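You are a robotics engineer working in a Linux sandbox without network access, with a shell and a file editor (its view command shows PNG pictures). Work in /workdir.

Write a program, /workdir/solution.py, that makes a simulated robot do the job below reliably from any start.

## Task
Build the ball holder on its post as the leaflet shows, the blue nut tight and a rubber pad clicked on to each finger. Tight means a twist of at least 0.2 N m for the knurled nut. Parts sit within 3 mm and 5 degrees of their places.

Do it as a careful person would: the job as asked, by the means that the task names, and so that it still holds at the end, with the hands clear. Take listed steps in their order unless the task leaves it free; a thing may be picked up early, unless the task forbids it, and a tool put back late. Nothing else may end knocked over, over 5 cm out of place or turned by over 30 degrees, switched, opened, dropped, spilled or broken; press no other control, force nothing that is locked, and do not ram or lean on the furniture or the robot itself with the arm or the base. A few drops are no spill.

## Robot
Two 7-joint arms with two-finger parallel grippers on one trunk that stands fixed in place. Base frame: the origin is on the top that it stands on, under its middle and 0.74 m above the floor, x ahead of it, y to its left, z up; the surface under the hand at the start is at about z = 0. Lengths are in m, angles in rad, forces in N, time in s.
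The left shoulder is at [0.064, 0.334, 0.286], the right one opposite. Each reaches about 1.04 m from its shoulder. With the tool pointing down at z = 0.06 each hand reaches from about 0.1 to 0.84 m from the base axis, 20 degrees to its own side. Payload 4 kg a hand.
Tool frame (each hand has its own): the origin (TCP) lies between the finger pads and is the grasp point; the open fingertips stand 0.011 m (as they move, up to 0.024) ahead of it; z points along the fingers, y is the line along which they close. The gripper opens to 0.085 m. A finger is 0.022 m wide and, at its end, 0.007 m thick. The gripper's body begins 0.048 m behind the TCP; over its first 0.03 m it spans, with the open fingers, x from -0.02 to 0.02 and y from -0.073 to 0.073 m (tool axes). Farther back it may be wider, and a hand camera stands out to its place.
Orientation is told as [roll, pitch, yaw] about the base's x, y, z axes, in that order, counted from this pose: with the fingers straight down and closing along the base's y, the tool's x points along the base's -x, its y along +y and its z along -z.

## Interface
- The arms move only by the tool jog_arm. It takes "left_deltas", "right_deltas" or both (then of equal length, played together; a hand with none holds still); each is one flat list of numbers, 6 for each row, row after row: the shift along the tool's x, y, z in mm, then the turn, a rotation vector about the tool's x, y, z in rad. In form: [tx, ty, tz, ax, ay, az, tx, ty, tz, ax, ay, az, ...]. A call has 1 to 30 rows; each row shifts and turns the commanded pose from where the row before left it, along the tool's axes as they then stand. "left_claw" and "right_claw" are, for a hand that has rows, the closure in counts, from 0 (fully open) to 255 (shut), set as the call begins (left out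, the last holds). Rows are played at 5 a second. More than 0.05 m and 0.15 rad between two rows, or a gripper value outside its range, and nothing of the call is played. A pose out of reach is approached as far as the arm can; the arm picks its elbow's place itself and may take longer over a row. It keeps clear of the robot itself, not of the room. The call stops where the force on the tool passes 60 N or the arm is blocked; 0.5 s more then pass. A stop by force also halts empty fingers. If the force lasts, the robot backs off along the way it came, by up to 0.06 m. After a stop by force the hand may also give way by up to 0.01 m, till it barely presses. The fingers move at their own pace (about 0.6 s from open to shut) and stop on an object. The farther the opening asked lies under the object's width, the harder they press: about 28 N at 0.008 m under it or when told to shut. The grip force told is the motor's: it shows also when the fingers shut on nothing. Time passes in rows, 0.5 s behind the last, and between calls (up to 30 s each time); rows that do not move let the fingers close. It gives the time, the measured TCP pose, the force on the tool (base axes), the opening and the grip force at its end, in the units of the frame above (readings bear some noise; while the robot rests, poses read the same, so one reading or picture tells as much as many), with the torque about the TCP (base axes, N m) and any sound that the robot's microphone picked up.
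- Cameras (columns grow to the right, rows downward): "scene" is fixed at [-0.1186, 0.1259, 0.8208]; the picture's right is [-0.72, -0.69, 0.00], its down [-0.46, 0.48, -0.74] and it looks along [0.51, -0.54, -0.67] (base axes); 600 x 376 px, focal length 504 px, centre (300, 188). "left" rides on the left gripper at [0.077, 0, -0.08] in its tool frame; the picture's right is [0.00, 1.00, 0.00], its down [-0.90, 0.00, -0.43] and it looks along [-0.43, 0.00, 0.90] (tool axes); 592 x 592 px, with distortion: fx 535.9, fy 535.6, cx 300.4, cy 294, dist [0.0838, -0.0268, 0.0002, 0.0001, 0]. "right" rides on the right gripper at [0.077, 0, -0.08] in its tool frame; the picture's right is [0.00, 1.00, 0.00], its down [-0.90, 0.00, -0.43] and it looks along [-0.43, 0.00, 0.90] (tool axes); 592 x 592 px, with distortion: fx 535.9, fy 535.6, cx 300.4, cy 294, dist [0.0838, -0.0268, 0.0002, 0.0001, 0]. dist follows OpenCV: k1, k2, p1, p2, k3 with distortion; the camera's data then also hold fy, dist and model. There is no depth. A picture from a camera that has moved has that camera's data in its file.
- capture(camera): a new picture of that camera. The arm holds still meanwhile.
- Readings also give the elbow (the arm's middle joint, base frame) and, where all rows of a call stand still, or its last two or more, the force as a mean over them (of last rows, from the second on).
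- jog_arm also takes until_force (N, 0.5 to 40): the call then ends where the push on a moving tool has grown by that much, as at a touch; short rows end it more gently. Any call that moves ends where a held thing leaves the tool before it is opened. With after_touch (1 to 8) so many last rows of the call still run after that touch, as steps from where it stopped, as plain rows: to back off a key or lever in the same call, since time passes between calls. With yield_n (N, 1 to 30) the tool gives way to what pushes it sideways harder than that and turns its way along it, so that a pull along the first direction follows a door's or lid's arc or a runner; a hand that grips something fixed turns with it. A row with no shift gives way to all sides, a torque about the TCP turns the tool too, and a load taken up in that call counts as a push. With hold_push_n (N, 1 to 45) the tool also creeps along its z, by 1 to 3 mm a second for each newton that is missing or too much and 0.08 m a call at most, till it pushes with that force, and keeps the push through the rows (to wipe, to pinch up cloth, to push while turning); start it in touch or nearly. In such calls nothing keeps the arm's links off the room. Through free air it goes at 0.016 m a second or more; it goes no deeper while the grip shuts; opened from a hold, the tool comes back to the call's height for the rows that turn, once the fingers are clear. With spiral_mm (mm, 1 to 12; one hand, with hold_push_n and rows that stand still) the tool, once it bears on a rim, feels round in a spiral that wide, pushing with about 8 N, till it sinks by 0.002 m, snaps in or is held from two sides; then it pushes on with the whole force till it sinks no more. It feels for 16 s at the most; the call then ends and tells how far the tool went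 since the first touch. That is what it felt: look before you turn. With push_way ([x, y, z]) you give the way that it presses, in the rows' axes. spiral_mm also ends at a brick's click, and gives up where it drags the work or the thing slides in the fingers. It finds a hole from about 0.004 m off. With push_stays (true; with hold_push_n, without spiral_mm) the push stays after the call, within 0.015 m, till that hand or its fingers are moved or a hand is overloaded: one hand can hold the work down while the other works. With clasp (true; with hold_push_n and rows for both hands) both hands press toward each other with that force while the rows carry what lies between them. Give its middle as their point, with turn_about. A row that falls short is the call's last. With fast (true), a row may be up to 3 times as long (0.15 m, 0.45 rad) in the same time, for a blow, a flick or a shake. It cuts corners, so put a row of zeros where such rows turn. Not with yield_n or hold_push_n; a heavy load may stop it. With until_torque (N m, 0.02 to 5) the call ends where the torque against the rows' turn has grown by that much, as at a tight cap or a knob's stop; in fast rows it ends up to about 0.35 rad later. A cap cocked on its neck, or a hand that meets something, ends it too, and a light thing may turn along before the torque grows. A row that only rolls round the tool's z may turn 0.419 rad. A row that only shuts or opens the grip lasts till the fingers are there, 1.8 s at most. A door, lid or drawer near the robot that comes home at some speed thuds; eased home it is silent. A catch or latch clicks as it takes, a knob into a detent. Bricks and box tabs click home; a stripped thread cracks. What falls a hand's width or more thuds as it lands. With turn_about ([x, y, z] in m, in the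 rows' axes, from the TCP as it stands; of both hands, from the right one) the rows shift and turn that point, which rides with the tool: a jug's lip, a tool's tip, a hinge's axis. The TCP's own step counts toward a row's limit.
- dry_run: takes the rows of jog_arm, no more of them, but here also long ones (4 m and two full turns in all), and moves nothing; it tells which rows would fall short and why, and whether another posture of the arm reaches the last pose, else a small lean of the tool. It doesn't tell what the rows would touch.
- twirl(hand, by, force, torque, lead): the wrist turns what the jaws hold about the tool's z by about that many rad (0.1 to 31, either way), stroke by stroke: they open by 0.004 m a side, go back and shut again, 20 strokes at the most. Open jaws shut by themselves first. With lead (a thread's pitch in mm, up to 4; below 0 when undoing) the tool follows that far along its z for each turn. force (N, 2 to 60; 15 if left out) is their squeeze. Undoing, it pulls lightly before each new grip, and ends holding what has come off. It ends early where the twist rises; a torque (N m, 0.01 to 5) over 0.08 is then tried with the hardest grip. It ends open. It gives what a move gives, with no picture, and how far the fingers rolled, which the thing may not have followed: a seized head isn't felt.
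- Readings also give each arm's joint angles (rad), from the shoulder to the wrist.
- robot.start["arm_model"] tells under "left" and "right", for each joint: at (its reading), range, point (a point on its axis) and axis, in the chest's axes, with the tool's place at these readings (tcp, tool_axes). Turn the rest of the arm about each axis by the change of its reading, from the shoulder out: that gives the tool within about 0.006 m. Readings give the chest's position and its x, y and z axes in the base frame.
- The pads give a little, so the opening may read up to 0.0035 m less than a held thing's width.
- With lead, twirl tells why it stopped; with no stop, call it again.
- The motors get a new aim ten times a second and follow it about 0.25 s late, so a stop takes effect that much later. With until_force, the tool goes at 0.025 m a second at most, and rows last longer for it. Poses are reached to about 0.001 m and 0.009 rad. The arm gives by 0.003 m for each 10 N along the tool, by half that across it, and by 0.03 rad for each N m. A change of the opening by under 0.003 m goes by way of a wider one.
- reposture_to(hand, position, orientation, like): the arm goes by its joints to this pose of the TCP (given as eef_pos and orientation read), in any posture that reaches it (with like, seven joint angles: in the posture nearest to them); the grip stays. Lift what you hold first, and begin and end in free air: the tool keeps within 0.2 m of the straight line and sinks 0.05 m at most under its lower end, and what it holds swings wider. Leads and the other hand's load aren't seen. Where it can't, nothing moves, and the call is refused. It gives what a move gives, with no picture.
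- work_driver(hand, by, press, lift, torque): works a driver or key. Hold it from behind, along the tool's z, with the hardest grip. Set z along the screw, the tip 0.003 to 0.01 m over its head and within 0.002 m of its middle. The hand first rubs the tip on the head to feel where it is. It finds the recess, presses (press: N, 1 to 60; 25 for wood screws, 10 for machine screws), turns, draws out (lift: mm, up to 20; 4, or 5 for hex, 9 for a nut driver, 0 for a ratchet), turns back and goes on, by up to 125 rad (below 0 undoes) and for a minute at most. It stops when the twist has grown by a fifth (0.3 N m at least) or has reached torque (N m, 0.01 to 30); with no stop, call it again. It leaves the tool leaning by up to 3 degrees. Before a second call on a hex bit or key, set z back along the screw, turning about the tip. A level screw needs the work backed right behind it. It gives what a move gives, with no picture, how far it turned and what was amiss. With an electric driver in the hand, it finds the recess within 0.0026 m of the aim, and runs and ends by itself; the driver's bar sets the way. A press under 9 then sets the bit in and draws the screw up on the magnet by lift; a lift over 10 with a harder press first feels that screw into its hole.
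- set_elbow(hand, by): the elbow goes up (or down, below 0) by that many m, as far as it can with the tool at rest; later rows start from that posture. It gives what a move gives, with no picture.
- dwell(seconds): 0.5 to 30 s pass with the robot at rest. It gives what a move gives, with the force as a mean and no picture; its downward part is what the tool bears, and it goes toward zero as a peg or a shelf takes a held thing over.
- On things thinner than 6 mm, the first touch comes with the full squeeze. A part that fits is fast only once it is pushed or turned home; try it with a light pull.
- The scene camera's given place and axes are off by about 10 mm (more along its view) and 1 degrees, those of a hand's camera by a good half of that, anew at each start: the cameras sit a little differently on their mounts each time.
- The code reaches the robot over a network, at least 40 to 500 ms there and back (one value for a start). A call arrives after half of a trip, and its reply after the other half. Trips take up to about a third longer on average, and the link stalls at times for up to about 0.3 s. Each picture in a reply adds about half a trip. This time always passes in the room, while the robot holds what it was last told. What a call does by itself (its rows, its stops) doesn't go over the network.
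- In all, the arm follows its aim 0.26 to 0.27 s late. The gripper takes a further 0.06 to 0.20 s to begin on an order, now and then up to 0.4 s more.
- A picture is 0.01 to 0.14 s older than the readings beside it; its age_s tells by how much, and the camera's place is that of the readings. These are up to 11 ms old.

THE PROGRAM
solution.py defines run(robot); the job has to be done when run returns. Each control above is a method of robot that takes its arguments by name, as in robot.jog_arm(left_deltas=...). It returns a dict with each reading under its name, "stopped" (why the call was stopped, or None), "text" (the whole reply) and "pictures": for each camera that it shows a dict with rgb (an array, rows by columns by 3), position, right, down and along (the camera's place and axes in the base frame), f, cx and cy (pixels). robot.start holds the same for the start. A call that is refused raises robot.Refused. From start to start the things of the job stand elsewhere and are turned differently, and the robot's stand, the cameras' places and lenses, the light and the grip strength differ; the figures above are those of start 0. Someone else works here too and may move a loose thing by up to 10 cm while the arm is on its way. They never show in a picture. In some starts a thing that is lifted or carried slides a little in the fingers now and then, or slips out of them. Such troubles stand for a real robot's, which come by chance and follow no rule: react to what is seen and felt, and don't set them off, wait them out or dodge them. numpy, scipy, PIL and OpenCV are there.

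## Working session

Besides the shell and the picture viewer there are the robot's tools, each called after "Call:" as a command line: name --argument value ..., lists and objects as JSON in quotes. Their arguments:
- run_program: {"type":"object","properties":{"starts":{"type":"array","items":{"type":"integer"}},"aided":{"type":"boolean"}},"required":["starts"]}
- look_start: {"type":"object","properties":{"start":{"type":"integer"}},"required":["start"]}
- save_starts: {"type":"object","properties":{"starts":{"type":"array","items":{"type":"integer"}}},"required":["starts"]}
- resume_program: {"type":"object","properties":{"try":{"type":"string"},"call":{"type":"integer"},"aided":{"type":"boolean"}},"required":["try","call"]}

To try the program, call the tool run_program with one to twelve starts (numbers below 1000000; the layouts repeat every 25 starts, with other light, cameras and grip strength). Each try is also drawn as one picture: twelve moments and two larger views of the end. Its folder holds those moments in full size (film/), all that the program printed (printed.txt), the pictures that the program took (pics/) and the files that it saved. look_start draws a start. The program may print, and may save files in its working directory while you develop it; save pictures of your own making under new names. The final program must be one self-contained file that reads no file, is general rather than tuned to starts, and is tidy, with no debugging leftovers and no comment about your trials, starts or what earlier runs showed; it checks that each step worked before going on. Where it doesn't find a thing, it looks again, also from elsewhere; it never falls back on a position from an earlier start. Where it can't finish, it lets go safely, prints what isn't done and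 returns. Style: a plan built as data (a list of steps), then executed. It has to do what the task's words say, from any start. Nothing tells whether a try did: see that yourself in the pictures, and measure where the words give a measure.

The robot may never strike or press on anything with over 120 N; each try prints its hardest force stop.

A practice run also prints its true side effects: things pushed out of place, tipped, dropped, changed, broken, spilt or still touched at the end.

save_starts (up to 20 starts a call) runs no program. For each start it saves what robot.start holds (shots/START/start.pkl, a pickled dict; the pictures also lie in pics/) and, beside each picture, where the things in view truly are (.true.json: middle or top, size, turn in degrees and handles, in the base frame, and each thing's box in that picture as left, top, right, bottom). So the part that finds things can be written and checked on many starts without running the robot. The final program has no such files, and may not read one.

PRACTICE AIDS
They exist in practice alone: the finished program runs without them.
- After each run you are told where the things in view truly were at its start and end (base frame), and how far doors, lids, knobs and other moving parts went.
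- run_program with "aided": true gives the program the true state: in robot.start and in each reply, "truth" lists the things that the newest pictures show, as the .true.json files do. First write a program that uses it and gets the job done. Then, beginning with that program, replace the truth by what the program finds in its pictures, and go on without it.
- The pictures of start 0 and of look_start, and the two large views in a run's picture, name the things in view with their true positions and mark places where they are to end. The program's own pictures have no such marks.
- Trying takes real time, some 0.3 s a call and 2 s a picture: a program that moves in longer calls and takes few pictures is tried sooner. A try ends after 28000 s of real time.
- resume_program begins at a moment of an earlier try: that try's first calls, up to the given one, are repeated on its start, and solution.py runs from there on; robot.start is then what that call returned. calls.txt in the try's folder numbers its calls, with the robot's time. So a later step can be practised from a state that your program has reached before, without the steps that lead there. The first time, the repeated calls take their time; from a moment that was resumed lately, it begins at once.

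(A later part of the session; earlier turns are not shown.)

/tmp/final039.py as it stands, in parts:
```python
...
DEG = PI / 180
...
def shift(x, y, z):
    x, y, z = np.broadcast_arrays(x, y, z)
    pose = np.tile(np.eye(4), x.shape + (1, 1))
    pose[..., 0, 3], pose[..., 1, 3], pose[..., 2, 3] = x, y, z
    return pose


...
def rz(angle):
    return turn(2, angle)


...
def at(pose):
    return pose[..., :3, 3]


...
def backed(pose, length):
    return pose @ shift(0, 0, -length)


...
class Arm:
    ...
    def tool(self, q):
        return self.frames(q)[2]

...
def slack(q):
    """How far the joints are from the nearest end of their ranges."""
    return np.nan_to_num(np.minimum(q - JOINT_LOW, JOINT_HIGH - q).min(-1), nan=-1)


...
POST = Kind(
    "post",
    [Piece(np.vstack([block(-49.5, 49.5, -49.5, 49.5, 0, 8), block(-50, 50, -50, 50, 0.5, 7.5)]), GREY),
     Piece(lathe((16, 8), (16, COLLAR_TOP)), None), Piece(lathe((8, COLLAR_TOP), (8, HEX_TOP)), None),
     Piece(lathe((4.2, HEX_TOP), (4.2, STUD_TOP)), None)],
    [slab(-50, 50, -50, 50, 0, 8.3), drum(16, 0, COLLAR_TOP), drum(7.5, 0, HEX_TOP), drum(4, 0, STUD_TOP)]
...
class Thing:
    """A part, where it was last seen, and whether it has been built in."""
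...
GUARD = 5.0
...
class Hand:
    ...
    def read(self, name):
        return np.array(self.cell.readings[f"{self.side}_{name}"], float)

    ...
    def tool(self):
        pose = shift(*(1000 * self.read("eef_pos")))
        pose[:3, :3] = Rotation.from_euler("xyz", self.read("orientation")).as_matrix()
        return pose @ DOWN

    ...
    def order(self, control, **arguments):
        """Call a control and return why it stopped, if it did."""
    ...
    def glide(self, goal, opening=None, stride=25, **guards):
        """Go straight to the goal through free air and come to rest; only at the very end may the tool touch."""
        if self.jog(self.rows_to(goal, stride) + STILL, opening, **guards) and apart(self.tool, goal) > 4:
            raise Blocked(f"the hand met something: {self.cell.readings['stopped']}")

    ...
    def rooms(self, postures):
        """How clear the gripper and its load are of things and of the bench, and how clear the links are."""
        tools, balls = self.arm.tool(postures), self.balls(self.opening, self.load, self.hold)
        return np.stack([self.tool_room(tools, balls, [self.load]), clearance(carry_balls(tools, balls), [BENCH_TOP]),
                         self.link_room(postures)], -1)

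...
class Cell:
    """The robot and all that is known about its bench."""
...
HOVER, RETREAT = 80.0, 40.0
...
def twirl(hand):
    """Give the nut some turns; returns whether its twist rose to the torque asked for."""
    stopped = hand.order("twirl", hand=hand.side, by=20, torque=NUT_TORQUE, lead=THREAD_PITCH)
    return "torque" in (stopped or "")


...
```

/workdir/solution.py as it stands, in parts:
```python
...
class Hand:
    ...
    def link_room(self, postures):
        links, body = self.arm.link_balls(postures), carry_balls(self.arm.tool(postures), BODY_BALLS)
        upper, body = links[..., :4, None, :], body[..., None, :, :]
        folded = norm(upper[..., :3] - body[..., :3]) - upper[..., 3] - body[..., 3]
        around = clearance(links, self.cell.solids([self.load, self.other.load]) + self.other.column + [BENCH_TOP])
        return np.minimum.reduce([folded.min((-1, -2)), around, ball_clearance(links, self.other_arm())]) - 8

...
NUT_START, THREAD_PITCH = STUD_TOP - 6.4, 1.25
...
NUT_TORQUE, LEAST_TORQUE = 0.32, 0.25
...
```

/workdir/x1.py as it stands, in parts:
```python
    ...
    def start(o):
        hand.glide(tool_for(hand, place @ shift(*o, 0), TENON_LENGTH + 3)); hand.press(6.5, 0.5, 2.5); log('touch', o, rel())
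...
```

```bash
cd /workdir && sed -n 1800,2095p solution.py; cat build.py; cat x8.py
```

```text
    hand = fetch(cell, HUB, round_grips, places)
    place = places.poses[bring_over(hand, places)]
    look_at_load(hand)
    hand.settle(tool_for(hand, place, STUD_TOP - COLLAR_TOP + 4))
    place = insert(hand, place @ rz(np.array([0, 4, -4, 0, 30]) * DEG), HEX_TOP - COLLAR_TOP, 10)
    seen = leave_in(hand, place)
    cell.fitted(HUB)[0].pose = shift(*at(place)) @ rz(yaw_of(seen))


def heel_grips(_finger):
    """Grips from above on the heel of a finger that stands in a socket."""
    tools = shift(7, 0, 1) @ rz(np.array([PI, 0])) @ DOWN @ shift(0, 0, -tip_reach(10))
    return Grips(tools, np.array([0, 1]), HEEL_WIDTH, 2)


def socket_grips(finger):
    """Grips across the belly that close along the finger's plane, so that a push on the tenon cannot swing it."""
    grips = cross_grips(finger)
    steepness, skew = -grips.tools[:, 2, 2], np.abs(grips.tools[:, 1, 1])
    extra = np.where((steepness > 0) & (skew < 0.4), 2 - 2 * steepness + 4 * skew, np.inf)
    return grips._replace(costs=grips.costs + extra)


def socket_places(cell):
    sockets = open_seats(cell, FINGER)
    return Places(sockets, np.zeros(len(sockets)), 50)


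def plug_in(hand, places):
    """Put the finger that the hand holds in one of the sockets."""
    place = places.poses[bring_over(hand, places)]
    look_at_load(hand)
    insert(hand, place @ rz(np.array([0, 0, 2, -2]) * DEG), TENON_LENGTH, 5, 3.5)
    look_at_load(hand)
    if height_over(hand, place) > 6 or tilt_of(hand.load.pose) > 0.2:
        raise Setback("the finger has swung in the jaws")
    leave_in(hand, place @ SAG)


def vacate_socket(cell, places):
    """Move a finger on by its heel, from a socket that the next one can be brought to; returns whether there is one."""
    for finger in cell.fitted(FINGER):
        cell.things.remove(finger)
        socket = places._replace(poses=(finger.pose @ inv(SAG))[None], costs=np.zeros(1))
        is_useful = can_fetch(cell, FINGER, socket_grips, socket)
        cell.things.append(finger)
        if is_useful and can_take(cell, finger, heel_grips, places):
            plug_in(take(cell, finger, heel_grips, places), places)
            return True
    return False


def mount_finger(cell):
    for places in (socket_places(cell)._replace(ease=ease) for ease in EASES):
        if can_fetch(cell, FINGER, socket_grips, places) or vacate_socket(cell, places):
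            break
    plug_in(fetch(cell, FINGER, socket_grips, socket_places(cell)), socket_places(cell))


def reach_for(cell, tools, grips, ignore):
    """Bring a hand's open jaws to the best of these tool poses; returns the hand and the pose."""
    way = cheapest(hand.ways([backed(tools, RETREAT), tools], np.resize(grips.costs, len(tools)), gripper_balls(grips),
                             ignore) for hand in cell.workers)
    way.hand.travel(way.posture)
    way.hand.jog(STILL, grips.width + 2 * grips.play)
    way.hand.settle(tools[way.number], until_force=GUARD)
    return way.hand, tools[way.number]


def round_post(cell, angle):
    return cell.post.pose @ rz(angle) @ inv(cell.post.pose)


def centre_hub(cell):
    """Turn the hub to the middle of its play on the post: the jaws nudge a peg past its place, and back on to it."""
    fingers = cell.fitted(FINGER)
    pegs = np.array([finger.pose @ PEG for finger in fingers])
    x, y, _ = at(inv(cell.post.pose) @ pegs).T
    angle = -np.mean(wrapped(6 * np.arctan2(y, x) - PI)) / 6
    if abs(angle) > 1.2 * DEG:
        grips = Grips(shift(0, 0, 2.5) @ rz(angles(2)) @ DOWN @ shift(0, 0, -tip_reach(8)), np.zeros(2), 8, 11)
        tools = round_post(cell, angle) @ (pegs[:, None] @ grips.tools).reshape(-1, 4, 4)
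        hand, tool = reach_for(cell, tools, grips, fingers)
        for past in (np.copysign(PEG_PLAY, angle), 0):
            hand.settle(round_post(cell, past) @ tool, until_force=GUARD)
            hand.jog(STILL, 0)
            hand.jog(STILL, grips.width + 2 * grips.play)
        hand.glide(backed(hand.tool, RETREAT), until_force=GUARD)
        for thing in fingers + cell.fitted(HUB):
            thing.pose = round_post(cell, angle) @ thing.pose


def stud_places(cell, height):
    return Places(levelled(cell.post.pose, height) @ rz(angles(24)), np.zeros(24), 130 - height)


def mount_disc(cell):
    places = stud_places(cell, DISC_SEAT)
    hand = fetch(cell, DISC, round_grips, places)
    place = places.poses[bring_over(hand, places)]
    look_at_load(hand)
    insert(hand, [place] * 3, STUD_TOP - DISC_SEAT, 12)
    leave_in(hand, place)


def twirl(hand):
    """Give the nut some turns; returns whether its twist rose to the torque asked for."""
    stopped = hand.order("twirl", hand=hand.side, by=20, torque=NUT_TORQUE, lead=THREAD_PITCH)
    return "torque" in (stopped or "")


def bears_twist(hand, opening):
    """Whether the nut between the jaws withstands the least twist that it must, with the hardest grip."""
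    hand.jog(STILL, 0)
    stopped = hand.jog(8 * [[0, 0, 0, 0, 0, 0.025]], until_torque=LEAST_TORQUE)
    hand.jog(STILL, opening)
    return bool(stopped)


def start_nut(cell):
    """Set the nut on the stud and turn it under a light push, till its thread holds against a pull."""
    make_ready(cell, NUT)
    places = stud_places(cell, NUT_START)
    hand = fetch(cell, NUT, round_grips, places)
    bring_over(hand, places)
    for _ in range(3):
        hand.unwind()
        look_at_load(hand)
        place = shift(*at(places.poses[0])) @ rz(yaw_of(hand.load.pose))
        insert(hand, [place] * 3, STUD_TOP - NUT_START, 3, 1.5)
        hand.roll(1.9, hold_push_n=3, until_torque=0.2)
        if hand.jog(hand.rows_to(raised(hand.tool, 5), 0.5), until_force=4):
            nut, hand.load = hand.load, None
            nut.is_fitted, nut.pose = True, raised(place, -2)
            twirl(hand)
            hand.glide(backed(hand.tool, RETREAT), until_force=GUARD)
            return
        lift(hand, 20)
    raise Setback("the nut does not catch the thread")


def tighten_nut(cell):
    """Turn the nut till it is down on the disc and tight.

    Where the jaws slip before the least twist, the wrist's own stop at the full torque counts, if it comes twice.
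    """
    if not cell.fitted(NUT):
        start_nut(cell)
    nut, is_tight, stops = cell.fitted(NUT)[0], False, 0
    grips = round_grips(nut)
    for _ in range(8):
        nut.pose = levelled(nut.pose, max(confirm(cell.active, nut)[2, 3], NUT_SEAT))
        if is_tight and nut.pose[2, 3] < NUT_SEAT + 2:
            return
        hand, _ = reach_for(cell, nut.pose @ grips.tools, grips, [nut, cell.post])
        stops += twirl(hand)
        is_tight = bears_twist(hand, grips.width + 2 * grips.play) or stops > 1
        hand.glide(backed(hand.tool, RETREAT), until_force=GUARD)
        nut.pose = levelled(nut.pose, max(nut.pose[2, 3] - 3, NUT_SEAT))
    raise Setback("the nut does not come tight on the disc")


def mount_pad(cell):
    poses = (open_seats(cell, PAD)[:, None] @ rz(angles(12))).reshape(-1, 4, 4)
    places = Places(poses, np.zeros(len(poses)), 35)
    hand = fetch(cell, PAD, round_grips, places)
    number = bring_over(hand, places)
    finger = min(cell.fitted(FINGER), key=lambda thing: apart(thing.pose @ PEG, poses[number]))
    view = look_at_load(hand)
    found = match(view, view.skyline([hand.load]), FINGER, finger.pose, SEAT_PLAY[FINGER.name], finger.pose)
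    if found.support > 0.5:
        finger.pose = found.pose
    place = shift(*at(finger.pose @ PEG)) @ rz(yaw_of(poses[number]))
    hand.has_heard_snap = False
    insert(hand, [place] * 3, PEG_LENGTH, 15, 3, 5)
    if not hand.has_heard_snap:
        hand.press(10, 1, 25)
    if not hand.has_heard_snap:
        raise Setback("the pad does not click on")
    leave_in(hand, shift(*at(hand.load.pose)[:2], place[2, 3]))


def inspect(cell, kind):
    """Look down on the holder and see that each part of a kind is in its place."""
    look_at_holder(cell)
    for thing in cell.fitted(kind):
        pose = confirm(cell.active, thing)
        if kind is FINGER:
            thing.pose = levelled(pose, COLLAR_TOP + HUB_HEIGHT)


def make_ready(cell, kind):
    """Make sure that a loose part of a kind is at hand and that nothing lies in the way."""
    if not cell.loose(kind):
        survey(cell)
    if kind is HUB and not cell.loose(HUB):
        right_hub(cell)
    tidy(cell)
    if not cell.loose(kind):
        raise Setback(f"no {kind.name} is to be found")


def build_in(kind, mount, cell):
    """Mount the parts of a kind one by one till all are seen in their places."""
    while len(cell.fitted(kind)) < WANTED[kind.name]:
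        make_ready(cell, kind)
        mount(cell)
    inspect(cell, kind)


def build_in_fingers(cell):
    build_in(FINGER, mount_finger, cell)
    with suppress(Setback):
        centre_hub(cell)
    inspect(cell, FINGER)


def stand_clear(cell):
    hand = cell.active
    hand.travel(hand.rest)


# ---------------------------------------------------------------- the plan

Step = namedtuple("Step", "name action tries")

PLAN = [
    Step("find the post", find_post, 3),
    Step("calibrate the cameras", calibrate_cameras, 3),
    Step("find the parts", survey, 3),
    Step("clear the space round the post", tidy, 8),
    Step("put the hub on the post", partial(build_in, HUB, mount_hub), 8),
    Step("put the six fingers in the hub", build_in_fingers, 16),
    Step("put the disc on the fingers' heels", partial(build_in, DISC, mount_disc), 8),
    Step("screw the nut tight", tighten_nut, 8),
    Step("see that the fingers are clamped in their places", partial(inspect, kind=FINGER), 1),
    Step("click a pad on to each finger", partial(build_in, PAD, mount_pad), 16),
    Step("take the hands away", stand_clear, 3),
]


def let_go(cell):
    """Back the working hand off and put down what it holds."""
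    hand = cell.active
    if hand.load:
        if 30 < hand.load.pose[2, 3] < 120:
            lift(hand, 30)
        lying = (as_it_lies if hand.grips.slop else ways_to_lie)(hand.load.kind, hand.taken_from)
        lay_down(hand, with_drop(free_places(cell, hand.load, lying)))
    elif hand.tool[2, 3] < 160:
        hand.jog(STILL, hand.opening + 4)
        hand.draw_back(RETREAT, hand.opening)


def recover(cell):
    """Let go, and look for what has gone missing: where the hand was, on the holder, then all over the bench."""
    here = at(cell.active.tool)[:2]
    let_go(cell)
    cell.things = [thing for thing in cell.things if not thing.is_astray]
    if cell.fitted(LEAFLET):
        search(cell, [here - at(cell.post.pose)[:2]], 420)
        search_holder(cell)
        search_astray(cell)
        search(cell, OVERVIEW, 420)


def give_up(cell):
    let_go(cell)
    stand_clear(cell)


def carry_out(cell, step):
    """Try a step till it has worked; returns what stood in the way if it never did."""
    trouble = None
    for _ in range(step.tries):
        try:
            if trouble:
                recover(cell)
            step.action(cell)
            return None
        except (Setback, cell.robot.Refused, ValueError, IndexError) as setback:
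            trouble = setback
    return trouble


def run(robot):
    cv2.setNumThreads(1)
    cell = Cell(robot)
    for number, step in enumerate(PLAN):
        trouble = carry_out(cell, step)
        if trouble:
            if cell.workers:
                carry_out(cell, Step("let go", give_up, 2))
            print(f"Stopped, as {trouble}. Not done: {'; '.join(step.name for step in PLAN[number:])}.")
            return
    print("The ball holder is built.")
"""build.py dev [extra.py] | final"""
import glob,sys,re
s=''.join(open(f).read() for f in sorted(glob.glob('/workdir/src/*.py')))
if sys.argv[1]=='dev':
    for f in sys.argv[2:]: s+='\n\n'+open(f).read()
    s+=open('/workdir/dev.py').read()
else:
    s=''.join(l for l in s.splitlines(True) if not(l.strip().startswith('log(') or l.rstrip().endswith('# dev')))
compile(s,'solution.py','exec'); open('/workdir/solution.py','w').write(s); print(len(s.splitlines()),'lines')
def fell(mode, cell):
    cell.things = cell.others(*cell.loose(FALLEN_HUB))
    if not cell.loose(HUB): search(cell, OVERVIEW, 420)
    if not cell.loose(HUB): return
    hub = cell.loose(HUB)[0]; hub.kind = FALLEN_HUB
    def put(lying):
        return any(relay(cell, hub, free_places(cell, hub, lying)._replace(ease=ease), [tipping_grips]) for ease in (0, 3))
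    log('PUT rim', put(on_its_side(FALLEN_HUB)), hub.middle, err(Thing(HUB, hub.pose)))
    if mode == 'head': log('PUT head', put(FALLEN_HUB.rests[:1]), hub.middle, err(Thing(HUB, hub.pose)))
    cell.things = cell.others(hub)
    cell.active.travel(cell.active.rest)
import os, time
_n = int(os.getcwd().split('start')[-1]); _t0 = time.time(); _look = Hand.look
def look(self):
    if time.time() - _t0 > 900: raise RuntimeError('practice time is up')
    return _look(self)
Hand.look = look
SECOND_LOOKS = SECOND_LOOKS[:1]
PLAN = PLAN[:3] + [Step('fell', partial(fell, 'head' if _n % 2 else 'rim'), 3), PLAN[4]._replace(tries=3)]
```

```bash
cd /workdir && sed -n 1,225p solution.py
```

```text
"""Builds the ball holder on its post, as its leaflet shows.

The hand cameras are calibrated on the post's plate, and every part is found by
fitting its outline to the pictures. Grips and arm postures are planned so that a
part can go from where it lies straight to its seat; where it can't, it is first
laid down in a handier way. Each part is felt into its seat and then seen to sit
there. PLAN, at the end of the file, lists the steps.

Lengths are in mm, angles in rad, and poses are 4 x 4 matrices.
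"""
import heapq
from collections import Counter, namedtuple
from contextlib import suppress
from functools import lru_cache, partial
from itertools import chain, islice

import cv2
import numpy as np
from scipy.ndimage import gaussian_filter1d
from scipy.optimize import least_squares
from scipy.spatial.distance import cdist
from scipy.spatial.transform import Rotation

PI = np.pi
DEG = PI / 180


class Setback(Exception):
    """Something did not go as planned; the step may be tried again."""


# ---------------------------------------------------------------- geometry

def shift(x, y, z):
    x, y, z = np.broadcast_arrays(x, y, z)
    pose = np.tile(np.eye(4), x.shape + (1, 1))
    pose[..., 0, 3], pose[..., 1, 3], pose[..., 2, 3] = x, y, z
    return pose


def turn(axis, angle):
    i, j = (axis + 1) % 3, (axis + 2) % 3
    pose = np.tile(np.eye(4), np.shape(angle) + (1, 1))
    pose[..., i, i] = pose[..., j, j] = np.cos(angle)
    pose[..., j, i], pose[..., i, j] = np.sin(angle), -np.sin(angle)
    return pose


def rx(angle):
    return turn(0, angle)


def ry(angle):
    return turn(1, angle)


def rz(angle):
    return turn(2, angle)


def nudge(step):
    """The pose for a shift and a rotation vector."""
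    pose = shift(*step[:3])
    pose[:3, :3] = Rotation.from_rotvec(step[3:6]).as_matrix()
    return pose


def step_of(pose):
    return np.r_[pose[:3, 3], Rotation.from_matrix(pose[:3, :3]).as_rotvec()]


def inv(pose):
    return np.linalg.inv(pose)


def carry(pose, points):
    """Points given in a frame, in the frame that its pose is given in."""
    return np.asarray(points, float) @ pose[..., :3, :3].swapaxes(-1, -2) + pose[..., None, :3, 3]


def at(pose):
    return pose[..., :3, 3]


def norm(vectors):
    return np.linalg.norm(vectors, axis=-1)


def apart(a, b):
    return norm(at(a) - at(b))


def yaw_of(pose):
    return np.arctan2(pose[1, 0], pose[0, 0])


def tilt_of(pose):
    return np.arccos(np.clip(pose[2, 2], -1, 1))


def wrapped(angle):
    return (angle + PI) % (2 * PI) - PI


def levelled(pose, z):
    return shift(*at(pose)[:2], z) @ rz(yaw_of(pose))


def raised(pose, height):
    return shift(0, 0, height) @ pose


def backed(pose, length):
    return pose @ shift(0, 0, -length)


def grid(*axes):
    return [a.ravel() for a in np.meshgrid(*axes, indexing="ij")]


def angles(count):
    return np.arange(count) * 2 * PI / count


def ring(radius, z, count=36, phase=0.0):
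    a = phase + angles(count)
    return np.c_[radius * np.cos(a), radius * np.sin(a), np.full(count, z)]


def lathe(*profile):
    return np.vstack([ring(radius, z) for radius, z in profile])


def rect(x0, x1, y0, y1, z):
    return np.array([[x0, y0, z], [x1, y0, z], [x1, y1, z], [x0, y1, z]], float)


def block(x0, x1, y0, y1, z0, z1):
    return np.vstack([rect(x0, x1, y0, y1, z0), rect(x0, x1, y0, y1, z1)])


DOWN = ry(PI)


# ---------------------------------------------------------------- the arms

# The first joint is kept from swinging the arm behind the robot.
JOINT_LOW = np.array([-2.5, -2.19, -3.05, 0.25, -3.05, -2.04, -3.05])
JOINT_HIGH = np.array([1.65, 2.19, 3.05, 2.56, 3.05, 2.04, 3.05])
ARM_TWISTS = np.array([0, -0.35, 0.35, -0.7, 0.7, -1.05, 1.05])
WRIST_TO_TCP = 309.4
FULL_OPENING = 85.0
BODY_BALLS = np.array(
    [[0, 0, -80, 32], [80, 0, -97, 23], [55, 0, -115, 24], [52, 22, -165, 30], [52, -22, -165, 30]]
    + [[*point, 16] for point in ring(38, -99, 8)] + [[0, 0, z, 54] for z in range(-135, -311, -35)], float)


def tip_reach(opening):
    """How far the fingertips stand ahead of the TCP at an opening."""
    return np.sqrt(57.15 ** 2 - (opening / 2 - 5.1) ** 2) - 32.5


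def jaw_balls(opening):
    """Balls (x, y, z, radius) that fill the gripper's two fingers."""
    y, tip = opening / 2, tip_reach(opening)
    balls = [(x, y + out, tip - 1, 1) for x in (-10, 0, 10) for out in (1, 6)]
    balls += [(x, y + 3.7, tip - back, 3.7) for x in (-7.5, 7.5) for back in (5, 12, 19, 27)]
    balls += [(x, y + out, tip - back, r) for x in (-4, 4)
              for out, back, r in ((9, 10, 3.3), (9.5, 16, 4.5), (11, 25, 7), (13, 36, 10), (18, 49, 14))]
    balls += [(0, y / 2 + 34, -52, 17), (0, 53, -73, 16), (0, y / 2 + 4, -52, 19)]
    balls = np.array(balls, float)
    return np.vstack([balls, balls * [1, -1, 1, 1]])


def jaw_blocks(opening):
    """Blocks that cover what the fingers hide from the hand's camera."""
    y, tip = opening / 2, tip_reach(opening)
    blocks = np.array([block(-11, 11, y + 0.3, y + 7, tip - 38, tip - 0.5),
                       block(-14, 14, y + 4, y + 14, tip - 60, tip - 18),
                       block(-18, 18, y + 4, 70, tip - 75, tip - 40)])
    return np.vstack([blocks, blocks * [1, -1, 1]])


def carry_balls(pose, balls):
    centres = carry(pose, balls[:, :3])
    return np.concatenate([centres, np.broadcast_to(balls[:, 3:], centres.shape[:-1] + (1,))], -1)


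class Arm:
    """Kinematics of one arm; the left one is the mirror image of the right one."""

    def __init__(self, side):
        self.sign = 1 if side == "right" else -1
        self.shoulder = np.array([60, -330 * self.sign, 285.5])
        self.upper = np.array([0, -11.8 * self.sign, 420.9])
        self.fore = np.array([0, 13.1 * self.sign, 314.3])

    def frames(self, q):
        """The frames at the elbow, the wrist and the TCP."""
        s, q = self.sign, np.moveaxis(q, -1, 0)
        elbow = shift(*self.shoulder) @ rz(s * q[0]) @ ry(q[1]) @ shift(*self.upper)
        wrist = elbow @ rz(-s * q[2]) @ ry(q[3]) @ shift(*self.fore)
        return elbow, wrist, wrist @ rz(-s * q[4]) @ ry(q[5]) @ rz(PI - s * q[6]) @ shift(0, 0, WRIST_TO_TCP)

    def tool(self, q):
        return self.frames(q)[2]

    def link_balls(self, q):
        """Balls along the upper arm (6) and the forearm (5)."""
        elbow, wrist, _ = (at(frame)[..., None, :] for frame in self.frames(q))
        upper = self.shoulder + (elbow - self.shoulder) * np.linspace(1 / 6, 1, 6)[:, None]
        fore = elbow + (wrist - elbow) * np.linspace(0.17, 0.83, 5)[:, None]
        centres = np.concatenate([upper, fore], -2)
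        return np.concatenate([centres, np.full(centres.shape[:-1] + (1,), 58.0)], -1)

    def solve(self, poses, twists=ARM_TWISTS):
        """Joint angles for each pose, upper arm twist and wrist flip; NaN where there are none."""
        s, poses = self.sign, poses[..., None, :, :]
        reach = at(backed(poses, WRIST_TO_TCP)) - self.shoulder
        (_, a, upper), (_, b, fore) = self.upper, self.fore
        along, across = upper * fore, -a * fore * np.sin(s * twists)
        need = (norm(reach) ** 2 - a * a - b * b - upper ** 2 - fore ** 2) / 2 - a * b * np.cos(twists)
        with np.errstate(invalid="ignore"):
            bend = np.arctan2(across, along) + np.arccos(need / np.hypot(along, across))
            twist = np.broadcast_to(twists, bend.shape)
```

```bash
cd /workdir && sed -n 225,262p solution.py; cat dev.py; ls *.py; ls runs/039_start256/pics | tail -n 20; sed -n 1085,1135p solution.py
```

```text
            twist = np.broadcast_to(twists, bend.shape)
            limb = at(shift(*self.upper) @ rz(-s * twist) @ ry(bend) @ shift(*self.fore))
            out = np.sqrt(limb[..., 0] ** 2 + limb[..., 2] ** 2 - reach[..., 2] ** 2)
        lean = np.arctan2(out, reach[..., 2]) - np.arctan2(limb[..., 0], limb[..., 2])
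        swing = np.arctan2(reach[..., 1], reach[..., 0]) - np.arctan2(limb[..., 1], out)
        rest = (rz(swing) @ ry(lean) @ rz(-s * twist) @ ry(bend)).swapaxes(-1, -2) @ poses
        postures = []
        for flip in (1, -1):
            roll = np.arctan2(flip * rest[..., 1, 2], flip * rest[..., 0, 2])
            pitch = flip * np.arccos(np.clip(rest[..., 2, 2], -1, 1))
            spin = np.arctan2(flip * rest[..., 2, 1], -flip * rest[..., 2, 0])
            postures.append(np.stack([s * swing, lean, twist, bend, -s * roll, pitch, s * (PI - spin)], -1))
        return wrapped(np.concatenate(postures, -2))


def slack(q):
    """How far the joints are from the nearest end of their ranges."""
    return np.nan_to_num(np.minimum(q - JOINT_LOW, JOINT_HIGH - q).min(-1), nan=-1)


def effort(q0, q1):
    change = np.abs(q1 - q0)
    return change.max(-1) + 0.15 * change.sum(-1)


# ---------------------------------------------------------------- the parts

# A piece is a convex body, the rim of a face or the rim of a hole. Its cue is the
# mix of red, green and blue that rises outward across its edge.
BODY, FACE, HOLE = range(3)
Piece = namedtuple("Piece", "points cue role", defaults=(BODY,))
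# A solid is a box or an upright drum in its own frame, to be kept clear of.
Solid = namedtuple("Solid", "pose half radius")
# Tones are the ranges of green, blue and brightness, counted from the mat's.
Kind = namedtuple("Kind", "name pieces solids tones height rests")

DARK, BRIGHT, GREY = (0.33, 0.33, 0.33), (-0.7, 0.3, -0.6), (-1.5, 3, -1.5)
ORANGE, BLUE = (-1, 0, 1), (0, 1, -1)


# ---- dev only
import os, time, pickle, traceback
np.set_printoptions(precision=2, suppress=True, linewidth=200)
DEV = dict(calls=0, clock=0, views=[], last=None, t0=time.time())
def _fmt(a):
    if isinstance(a, (float, np.floating)): return '%.2f' % a
    if isinstance(a, (tuple, list)): return '(' + ', '.join(map(_fmt, a)) + ')'
    return str(a)
def log(*a):
    with open('log.txt', 'a') as f: f.write('[%d %.0f] ' % (DEV['calls'], DEV['clock']) + ' '.join(map(_fmt, a)) + '\n')
def record(hand, view):
    r = DEV['last']; p = {k: v for k, v in r['pictures'][hand.side].items() if k != 'rgb'}
    with open('views.pkl', 'ab') as f:
        pickle.dump(dict(call=DEV['calls'], side=hand.side, pic=p, tool=hand.tool, mount=hand.mount, opening=hand.opening, mat=hand.mat,
                         truth=r.get('truth'), hold=hand.hold if hand.load else None, load=hand.load.kind.name if hand.load else None,
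                         things=[(t.kind.name, t.pose, t.is_fitted) for t in hand.cell.things]), f)
def err(thing):
    t = DEV.get('truth') or []; t = t['things'] if isinstance(t, dict) else t
    pose = thing.pose; name = thing.kind.name
    c = carry(pose, [[31.85, 0, 17.5] if thing.kind is FINGER else [0, 0, points_of(thing.kind)[:, 2].max() / 2]])[0]
    t = [x for x in t if name in x['name'] and 'centre' in x]
    if not t: return 'E-'
    T = min(t, key=lambda x: norm(np.array(x['centre']) * 1000 - c))
    return 'E%s' % np.round(np.r_[c - np.array(T['centre']) * 1000, wrapped(yaw_of(pose) - T['yaw'] * DEG) / DEG if thing.kind in (FINGER, HUB) else 0, tilt_of(pose) / DEG - T['tilt']], 1)
def snapshot(cell, name):
    for_hand = lambda h: dict(mount=h.mount, rest=h.rest, mat=h.mat, load=h.load and cell.things.index(h.load), hold=h.hold, held_width=h.held_width, grips=getattr(h, 'grips', None) and tuple(h.grips))
    state = dict(things=[dict(t.__dict__, kind=t.kind.name) for t in cell.things], hands=[for_hand(h) for h in cell.hands],
                 active=cell.hands.index(cell.active), workers=[cell.hands.index(h) for h in cell.workers], calls=DEV['calls'], name=name,
                 readings={k: v for k, v in cell.readings.items() if k != 'pictures'})
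    pickle.dump(state, open('state_%d.pkl' % DEV['calls'], 'wb')); log('== snapshot', name)
def restore(robot, path):
    state = pickle.load(open(path, 'rb')); own = robot.start
    robot.start = pickle.load(open('/workdir/shots/0/start.pkl', 'rb')); cell = Cell(robot)
    cell.readings = own if 'left_eef_pos' in own else state['readings']
    for d in state['things']:
        t = Thing(None, None); t.__dict__.update(d); t.kind = KINDS.get(d['kind'], LEAFLET); cell.things.append(t)
    for h, d in zip(cell.hands, state['hands']):
        h.__dict__.update(d); h.load = None if d['load'] is None else cell.things[d['load']]
        if d.get('grips'): h.grips = Grips(*d['grips'])
    cell.active = cell.hands[state['active']]; cell.workers = [cell.hands[i] for i in state['workers']]; DEV['calls'] = state['calls']
    return cell, state['name']
class Proxy:
    def __init__(s, r): s._r = r; s.start = r.start; s.Refused = r.Refused
    def __getattr__(s, name):
        f = getattr(s._r, name)
        def call(**k):
            DEV['calls'] += 1
            try: r = f(**k)
            except s.Refused as e:
                q = DEV['last'] and DEV['last'].get(k.get('hand', 'left') + '_joint angles')
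                log('REFUSED', name, k.get('hand'), np.array(k.get('like', 0)), 'from', q, e); DEV['calls'] -= 1; raise
            DEV['last'] = r; DEV['truth'] = r.get('truth') or DEV.get('truth'); DEV['clock'] = r.get('clock', DEV['clock'])
            with open('trace.txt', 'a') as o:
                h = k.get('hand') or k.get('camera') or ('left' if 'left_deltas' in k else 'right')
                kk = {a: (np.reshape(b, (-1, 6)).sum(0).round(2).tolist() + [len(b) // 6] if a.endswith('deltas') else np.round(b, 3).tolist() if isinstance(b, list) else b) for a, b in k.items() if a not in ('like', 'hand')}
                o.write('[%d %.1f] %s %s' % (DEV['calls'], DEV['clock'], name, kk))
                if h + '_eef_pos' in r:
                    o.write(' -> %s w%.1f F%s M%s' % (np.array(r[h + '_eef_pos']) * 1000, r[h + '_width'] * 1000, r.get(h + '_mean force', r[h + '_wrist_force']), r[h + '_moment']))
                    if 'like' in k: o.write(' dq%.2f' % np.abs(np.array(k['like']) - r[h + '_joint angles']).max())
                    o.write(' ' + ' | '.join(l for l in r['text'].split('\n') if l and not l.startswith(('left_', 'right_', 'chest', 'clock', 'truth')))[:400])
                o.write('\n')
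            return r
        return call
_run = run
def run(robot):
    c0 = time.process_time()
    try: _run(Proxy(robot))
    except Exception:
        log(traceback.format_exc()); print(traceback.format_exc()[-600:])
    print('t', DEV['clock'], 'cpu %.0f' % (time.process_time() - c0), 'calls', DEV['calls'])
base0.py
build.py
cal1.py
cal2.py
cal3.py
cal4.py
chk.py
col.py
det.py
dev.py
e10.py
e11.py
e2.py
e3.py
e4.py
e5.py
e6.py
e7.py
e8.py
e9.py
ed.py
fake.py
fm.py
fm2.py
kin_t.py
lib.py
mont.py
off.py
rf.py
solution.py
st.py
t1.py
t10.py
t11.py
t12.py
t13.py
t14.py
t15.py
t2.py
t20.py
t21.py
t22.py
t23.py
t24.py
t25.py
t26.py
t27.py
t28.py
t29.py
t3.py
t30.py
t31.py
t32.py
t33.py
t34.py
t35.py
t36.py
t37.py
t38.py
t39.py
t4.py
t40.py
t41.py
t42.py
t43.py
t44.py
t45.py
t46.py
t5.py
t50.py
t51.py
t52.py
t53.py
t54.py
t55.py
t56.py
t57.py
t58.py
t59.py
t6.py
t60.py
t61.py
t62.py
t63.py
t64.py
t65.py
t66.py
t67.py
t7.py
t8.py
t9.py
x1.py
x2.py
x3.py
x4.py
x5.py
x6.py
x7.py
x8.py
x_touch.py
zoom.py
570_right.json
570_right.png
575_right.json
575_right.png
586_right.json
586_right.png
590_right.json
590_right.png
592_right.json
592_right.png
594_right.json
594_right.png
596_right.json
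596_right.png
598_right.json
598_right.png
600_right.json
600_right.png
602_right.json
602_right.png
              for view, tool in zip(views, tools)]
    fine, support, _ = fit_outlines(plates, (3, 3, 3, 0.01, 0.01, 0.01, 3, 3, 0.02), (5, 4, 3, 2.5, 2.5))
    numbers = rough + fine
    if support < 0.6:
        raise Setback("the views of the plate do not agree")
    hand.mount = hand.mount @ nudge(numbers[:6])
    hand.mat = np.median([view.mat for view in views], 0)
    cell.post.pose = shift(*numbers[6:8], 0) @ cell.post.pose @ rz(numbers[8])
    cell.workers.append(hand)


def calibrate_cameras(cell):
    """Calibrate each hand that can work at the post."""
    for hand in cell.hands:
        above = raised(cell.post.pose, 150) @ rz(angles(4)) @ DOWN
        if hand not in cell.workers and (slack(hand.arm.solve(above)) > 0.15).any():
            calibrate(cell, hand)


def leaflet_in(views, post):
    """The leaflet's pose: where its white border and the bench beside it show best."""
    def rim(out):
        foot = np.c_[np.full(17, -max(out, 0)), np.linspace(-200, 200, 17), np.zeros(17)]
        sides = np.c_[np.zeros(16), np.repeat([-210 - out, 210 + out], 8), np.tile(np.linspace(10, 150, 8), 2)]
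        return np.vstack([foot + max(-out, 0) * LEAFLET_FACE[:3, 2], carry(LEAFLET_FACE, sides)])

    points, signs = np.vstack([rim(-7), rim(10)]), np.repeat([1, -1], 33)
    charts = [cv2.blur(view.likeness(LEAFLET) + 1, (7, 7)) * (view.skyline() < 0) for view in views]
    best = shift(*(at(post.pose) + [250, 0, 0]))
    for dx, dy, dyaw in ((80, 180, 0.35), (10, 20, 0.05)):
        x, y, yaw = grid(np.linspace(-dx, dx, 17), np.linspace(-dy, dy, 25), np.linspace(-dyaw, dyaw, 15))
        poses = best @ shift(x, y, 0) @ rz(yaw)
        scores = sum(sample(chart, view.project(carry(poses, points))) @ signs for chart, view in zip(charts, views))
        best = poses[scores.argmax()]
    return best if scores.max() > 25 else None


def bore_darkness(view, kind, pose):
    """How much darker than its rim a round part's bore is; 0 if none faces the camera."""
    for piece in (kind.pieces[number] for number in shown_pieces(kind, at(inv(pose) @ view.pose))):
        if piece.role == HOLE:
            rings = piece.points * np.array([[[0.5, 0.5, 1]], [[1.4, 1.4, 1]]])
            inner, outer = sample(view.tone, view.project(carry(pose, rings)))[..., 2].mean(1)
            return outer - inner
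    return 0.0


def tumbled_match(view, skyline, kind, guesses, slop):
    """Fit a small round part. It lies as it was last known to, else upright, unless it is plainly seen not to."""
    def merit(m):
        return m.support + 0.5 * min(bore_darkness(view, kind, m.pose), 0.6)
```

```bash
cd /workdir && grep -n "def confirm" -A32 solution.py; grep -n "def look_at_holder" -A22 solution.py; grep -n "^CAMERA_POLE\|^ARM_COLUMN\|^SURROUNDINGS\|^TRAVEL_MARGIN\|^ANY_LEAFLET\|^class Thing" -A4 solution.py; for d in runs/039_* runs/036_*; do echo $d $(grep -c set_elbow $d/calls.txt) $(grep set_elbow $d/calls.txt | cut -d' ' -f1 | tr '\n' ' ') "| twirl" $(grep twirl $d/calls.txt | cut -d' ' -f1 | tr '\n' ' '); done
```

```text
1331:def confirm(hand, thing):
1332-    """See that a part sits where it was built in, if need be from elsewhere; returns how it sits."""
1333-    cell, view = hand.cell, hand.look()
1334-    for lean in (0.25, 0.5, None):
1335-        found = seated_match(cell, view, thing)
1336-        if found.support > 0.4 and found.seen > 0.35:
1337-            return found.pose
1338-        if lean:
1339-            _, view = look_at(cell.workers, thing.middle, 200, lean)
1340-    cell.things.remove(thing)
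1341-    raise Setback(f"the {thing.kind.name} does not sit in its place")
1342-
1343-
1344-# ---------------------------------------------------------------- taking and placing
1345-
1346-HOVER, RETREAT = 80.0, 40.0
1347-LEANS, FLAT_LEANS = range(-45, 46, 15), (-70, -58, 58, 70)
1348-HEEL_WIDTH = 10.4
1349-FINGER_AND_HALF_HUB = 0.55
1350-# How far a part may shift and turn between the jaws, along the tool's axes.
1351-SLIDE = (2, 0.3, 2, 0.003, 0.1, 0.01)
1352-
1353-# Tool poses in a part's frame and their costs, the part's width there, the play beside each open jaw,
1354-# and how much narrower the part may get if it turns between the jaws.
1355-Grips = namedtuple("Grips", "tools costs width play slop", defaults=(0,))
1356-# Poses that a part may be put in, their costs, from how high it is lowered, and the ease allowed on the way.
1357-Places = namedtuple("Places", "poses costs rise ease", defaults=(0,))
1358-
1359-# For each round part: its width, the height where the jaws meet it, and the height of their tips.
1360-ROUND = {HUB.name: (58, 18, 9), FALLEN_HUB.name: (58, 18, 9), DISC.name: (45, 7, 1.8), NUT.name: (27, 12, 3),
1361-         PAD.name: (21, 11, 2)}
1362-
1363-
1270:def look_at_holder(cell):
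1271-    return look_at(cell.workers, at(raised(cell.post.pose, 90)), 230)[1]
1272-
1273-
1274-def search_holder(cell):
1275-    """See whether a missing part has come to sit in its seat; a pad there counts as loose, as no click was heard."""
1276-    seats = [(KINDS[name], seat) for name in missing(cell) for seat in open_seats(cell, KINDS[name])]
1277-    view = look_at_holder(cell) if seats else None
1278-    for kind, seat in seats:
1279-        fits = [seated_match(cell, view, Thing(kind, raised(seat, height))) for height in (0, 4, 8)]
1280-        found = max(fits, key=lambda m: m.support)
1281-        if found.support > 0.55 and found.seen > 0.35:
1282-            cell.things.append(Thing(kind, found.pose if kind is PAD else fits[0].pose, kind is not PAD))
1283-
1284-
1285-def cover(view, chart, poses):
1286-    """For each pose of a finger, how much higher a chart stands just inside its outline than just outside."""
1287-    sections = poses[:, None] @ FINGER_SECTIONS
1288-    across = np.cross(sections[..., :3, 2], at(sections) - at(view.pose))
1289-    across /= norm(across)[..., None] + 1e-9
1290-    return sum(weight * sample(chart, view.project(at(sections) + side * radii[:, None] * across)).mean(1)
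1291-               for side in (-1, 1) for weight, radii in ((1, FINGER_RADII / 2), (-0.7, FINGER_RADII + 3)))
1292-
378:SURROUNDINGS = [slab(450, 600, -900, 1400, 0, 1200), slab(-500, 600, -800, -585, 0, 1200),
379-                slab(207, 450, 250, 700, 0, 130), slab(-300, 450, 450, 1000, 0, 90), slab(270, 450, 600, 1100, 0, 280)]
380:ANY_LEAFLET = [slab(215, 450, -330, 290, 0, 275), slab(150, 215, -330, 290, 0, 130)]
381-BENCH_TOP = slab(-2000, 2000, -2000, 2000, -100, 0)
382:CAMERA_POLE = [drum(55, 0, 66), slab(-60, 76, -31, 31, 80, 111), drum(27, 0, 1000)]
383:ARM_COLUMN = [drum(47, 0, 40), drum(50, 40, 200), drum(68, 200, 350)]
384-
385-
386:class Thing:
387-    """A part, where it was last seen, and whether it has been built in."""
388-
389-    def __init__(self, kind, pose, is_fitted=False, seen_from=np.inf):
390-        self.kind, self.pose, self.is_fitted, self.seen_from = kind, pose, is_fitted, seen_from
--
676:TRAVEL_MARGIN = 12.0
677-# By how much the margins are lessened, one after the other, where no way keeps them.
678-EASES = (0, 1, 2, 3)
679-GUARD = 5.0
680-STILL = [np.zeros(6)]
runs/039_start253 3 4 452 464 | twirl 449 458 470
runs/039_start255 2 490 501 | twirl 487 495 506
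runs/039_start256 10 533 537 539 541 543 545 547 549 550 551 | twirl 530
runs/039_start259 3 451 461 473 | twirl 448 455 467
runs/039_start262 2 443 454 | twirl 440 448 459
runs/039_start265 3 2 493 504 | twirl 490 498 509
runs/039_start267 3 301 432 444 | twirl 429 438 450
runs/039_start268 1 562 | twirl 549 556 567
runs/039_start270 4 2 5 503 513 | twirl 500 507 518
runs/039_start271 3 4 502 513 | twirl 499 507 517
runs/036_start200 3 447 458 470 | twirl 444 452 464
runs/036_start203 2 522 533 | twirl 519 527 539
runs/036_start205 0 | twirl
runs/036_start207 2 4 512 | twirl 499 506 517
runs/036_start211 3 4 529 540 | twirl 526 534 546
runs/036_start213 2 410 421 | twirl 407 415 427
runs/036_start218 1 677 | twirl 664 671 682
runs/036_start221 3 6 468 479 | twirl 465 473 483
runs/036_start222 4 2 553 564 575 | twirl 550 558 569
runs/036_start224 4 361 454 465 476 | twirl 451 459 470
```

```bash
cd /workdir && cat > x9.py <<'EOF'
def made(robot):
    own = robot.start
    robot.start = pickle.load(open('/workdir/shots/0/start.pkl', 'rb')); cell = Cell(robot); cell.readings = own
    cell.things = [Thing(POST, shift(265, -130, 0) @ rz(151 * DEG), True)]
    cell.active = cell.hands[0]; cell.workers = list(cell.hands)
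    for h in cell.hands: h.rest = h.posture
    return cell
def say(name, h):
    q = h.posture
    print(name, q, 'elbow', h.read('elbow') * 1000, 'tcp', at(h.tool), 'model', at(h.arm.tool(q)), 'slack %.2f' % slack(q), 'rooms', h.rooms(q), h.cell.readings['stopped'])
def run(robot):
    cell = made(robot); h = cell.active
    print(cell.readings['text'])
    say('before', h)
    twirl(h); say('twirl', h); print(cell.readings['text'])
    h.glide(backed(h.tool, RETREAT), until_force=GUARD); say('back', h)
    for by in (0.3, 0.3):
        h.order('set_elbow', hand=h.side, by=by); say('elbow %s' % by, h); print(cell.readings['text'][-300:])
EOF
python build.py dev x9.py
```

```text
2226 lines
```

Call:
resume_program --try "039_start256" --call 529

```text
start 256: the program ran to its end; ended at 1185 s after 4 calls; force stops 0; side effects: none; picture: runs/040_start256/film.png
truly, at the start (base frame, m): holder hub middle [0.287, 0.218, 0.013], turned 146.0 degrees; holder finger middle [0.178, 0.143, 0.009], turned -56.0 degrees; holder finger middle [0.458, -0.099, 0.01], turned 155.0 degrees; holder finger middle [0.169, -0.064, 0.01], turned -162.0 degrees; holder finger middle [0.266, -0.423, 0.01], turned -113.0 degrees; holder finger middle [0.307, -0.2, 0.009], turned -25.0 degrees; holder finger middle [0.183, -0.142, 0.011], turned -92.0 degrees; clamp disc middle [0.157, -0.023, 0.004], turned -111.0 degrees; knurled nut middle [0.362, -0.041, 0.008], turned 9.0 degrees; rubber pad middle [0.192, -0.23, 0.009], turned -85.0 degrees; rubber pad middle [0.37, -0.122, 0.009], turned 32.0 degrees; rubber pad middle [0.263, -0.036, 0.009], turned -22.0 degrees; rubber pad middle [0.382, -0.221, 0.009], turned -96.0 degrees; rubber pad middle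 [0.143, -0.247, 0.009], turned -58.0 degrees; rubber pad middle [0.249, -0.224, 0.009], turned 37.0 degrees; finger stand middle [0.308, -0.324, 0.011], turned -89.0 degrees
truly, at the end (base frame, m): holder hub middle [0.265, -0.13, 0.047], turned 151.0 degrees; holder finger middle [0.31, -0.103, 0.078], turned 31.0 degrees; holder finger middle [0.219, -0.104, 0.078], turned 151.0 degrees; holder finger middle [0.219, -0.157, 0.078], turned -149.0 degrees; holder finger middle [0.265, -0.183, 0.078], turned -89.0 degrees; holder finger middle [0.264, -0.077, 0.078], turned 91.0 degrees; holder finger middle [0.311, -0.156, 0.078], turned -29.0 degrees; clamp disc middle [0.265, -0.13, 0.072], turned -140.0 degrees; knurled nut middle [0.265, -0.13, 0.087], turned 8.0 degrees; rubber pad middle [0.235, -0.37, 0.009], turned -41.0 degrees; rubber pad middle [0.205, -0.279, 0.009], turned 29.0 degrees; rubber pad middle [0.236, 0.109, 0.009], turned 23.0 degrees; rubber pad middle [0.382, -0.221, 0.009], turned -96.0 degrees; rubber pad middle [0.143, -0.247, 0.009], turned -58.0 degrees; rubber pad middle [0.234, -0.311, 0.009], turned 44.0 degrees; finger stand middle [0.308, -0.321, 0.011], turned -90.0 degrees
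.31  0.43  2.31 -0.25  0.56  0.5 ] elbow [ 123.3 -215.4  686. ] tcp [ 265.4 -129.6  108.6] model [ 265.05 -129.51  108.41] slack 0.25 rooms [ 9.73 40.   32.  ] stopped in row 5 (right hand): the force on the tool changed by as much as was asked; the commanded pose now lies on the row's line, as far along as the tool got
twirl [ 1.77  0.89  1.63  2.34 -1.02  1.15 -3.06] elbow [  6.9  -2.6 544.7] tcp [ 264.9 -130.2  104.2] model [ 265.27 -129.78  104.05] slack -0.12 rooms [ 16.08  40.   -82.78] None
clock: 1180.0
left_eef_pos: [0.3598, 0.3298, 0.4001]
left_orientation: [-0.001, -0.003, 0.789]
left_wrist_force: [0.5, 0.5, 0.0]
left_mean force: [0.2, 0.03, 0.07]
left_moment: [-0.03, -0.03, 0.01]
left_width: 0.0851
left_grip_force: 0.1
left_joint angles: [0.024, -0.038, 0.026, 1.599, 0.002, 1.578, 2.353]
left_elbow: [0.0452, 0.3394, 0.7067]
right_eef_pos: [0.2649, -0.1302, 0.1042]
right_orientation: [0.003, -0.007, -0.396]
right_wrist_force: [-0.7, 0.6, 0.0]
right_mean force: [0.18, 0.19, 0.03]
right_moment: [-0.01, 0.02, 0.02]
right_width: 0.041
right_grip_force: 0.0
right_joint angles: [1.768, 0.89, 1.634, 2.342, -1.018, 1.148, -3.06]
right_elbow: [0.0069, -0.0026, 0.5447]
chest position: [0.0, 0.0001, 0.2858]
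chest axes: [[1.0, 0.0, 0.0], [0.0, 1.0, 0.0], [0.0, 0.0, 1.0]]
fingers rolled: 17.104
strokes: 6
back [ 1.83  0.94  1.84  2.29 -0.93  1.34 -3.06] elbow [-12.6   4.7 528.4] tcp [ 262.9 -130.4  145.2] model [ 263.15 -130.25  144.65] slack -0.18 rooms [ 36.16  40.   -78.58] None
elbow 0.3 [ 1.83  0.94  1.84  2.29 -0.93  1.34 -3.06] elbow [-12.6   4.7 528.4] tcp [ 262.9 -130.4  145.2] model [ 262.63 -129.81  144.55] slack -0.18 rooms [ 36.21  40.   -78.75] None

right_grip_force: 0.1
right_joint angles: [1.826, 0.937, 1.843, 2.286, -0.927, 1.337, -3.061]
right_elbow: [-0.0126, 0.0047, 0.5284]
right hand out of reach, approached as far as the arm can: row 1
chest position: [0.0, 0.0001, 0.2858]
chest axes: [[1.0, 0.0, 0.0], [0.0, 1.0, 0.0], [0.0, 0.0, 1.0]]
elbow 0.3 [ 1.83  0.94  1.84  2.29 -0.93  1.34 -3.06] elbow [-12.6   4.7 528.4] tcp [ 262.9 -130.4  145.1] model [ 262.63 -129.81  144.55] slack -0.18 rooms [ 36.21  40.   -78.75] None

right_grip_force: 0.0
right_joint angles: [1.826, 0.937, 1.843, 2.286, -0.927, 1.337, -3.061]
right_elbow: [-0.0126, 0.0047, 0.5284]
right hand out of reach, approached as far as the arm can: row 1
chest position: [0.0, 0.0001, 0.2858]
chest axes: [[1.0, 0.0, 0.0], [0.0, 1.0, 0.0], [0.0, 0.0, 1.0]]
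t 1184.5 cpu 0 calls 4
```

```bash
cd /workdir && grep -n "right_orient\|^before" runs/040_start256/printed.txt | head -3; python - <<'EOF'
s=open('x9.py').read()
s=s[:s.index('def run')]+'''def say(name, h):
    q = h.posture
    print(name, q, 'elbow', np.round(h.read('elbow') * 1000), 'z %.1f yaw %.2f' % (h.tool[2, 3], h.read('orientation')[2]), 'link %.0f' % h.link_room(q), h.cell.readings['stopped'],
          [l for l in h.cell.readings['text'].split('\\n') if l.startswith(('fingers rolled', 'strokes', 'clock'))])
def run(robot):
    cell = made(robot); h = cell.active
    say('before', h)
    for by in (1.5, 1.5, 3, 3, 6):
        h.order("twirl", hand=h.side, by=by, torque=NUT_TORQUE, lead=THREAD_PITCH); say('twirl %s' % by, h)
'''
open('x9.py','w').write(s)
EOF
python build.py dev x9.py; grep -n "NUT_TORQUE,\|THREAD_PITCH =\|NUT_START\b.*=" solution.py | head
```

```text
11:right_orientation: [-0.002, 0.0, -2.147]
22:before [ 1.11  0.31  0.43  2.31 -0.25  0.56  0.5 ] elbow [ 123.3 -215.4  686. ] tcp [ 265.4 -129.6  108.6] model [ 265.05 -129.51  108.41] slack 0.25 rooms [ 9.73 40.   32.  ] stopped in row 5 (right hand): the force on the tool changed by as much as was asked; the commanded pose now lies on the row's line, as far along as the tool got
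35:right_orientation: [0.003, -0.007, -0.396]
2227 lines
1762:NUT_START, THREAD_PITCH = STUD_TOP - 6.4, 1.25
1764:NUT_TORQUE, LEAST_TORQUE = 0.32, 0.25
1937:    stopped = hand.order("twirl", hand=hand.side, by=20, torque=NUT_TORQUE, lead=THREAD_PITCH)
2155:        h.order("twirl", hand=h.side, by=by, torque=NUT_TORQUE, lead=THREAD_PITCH); say('twirl %s' % by, h)
```

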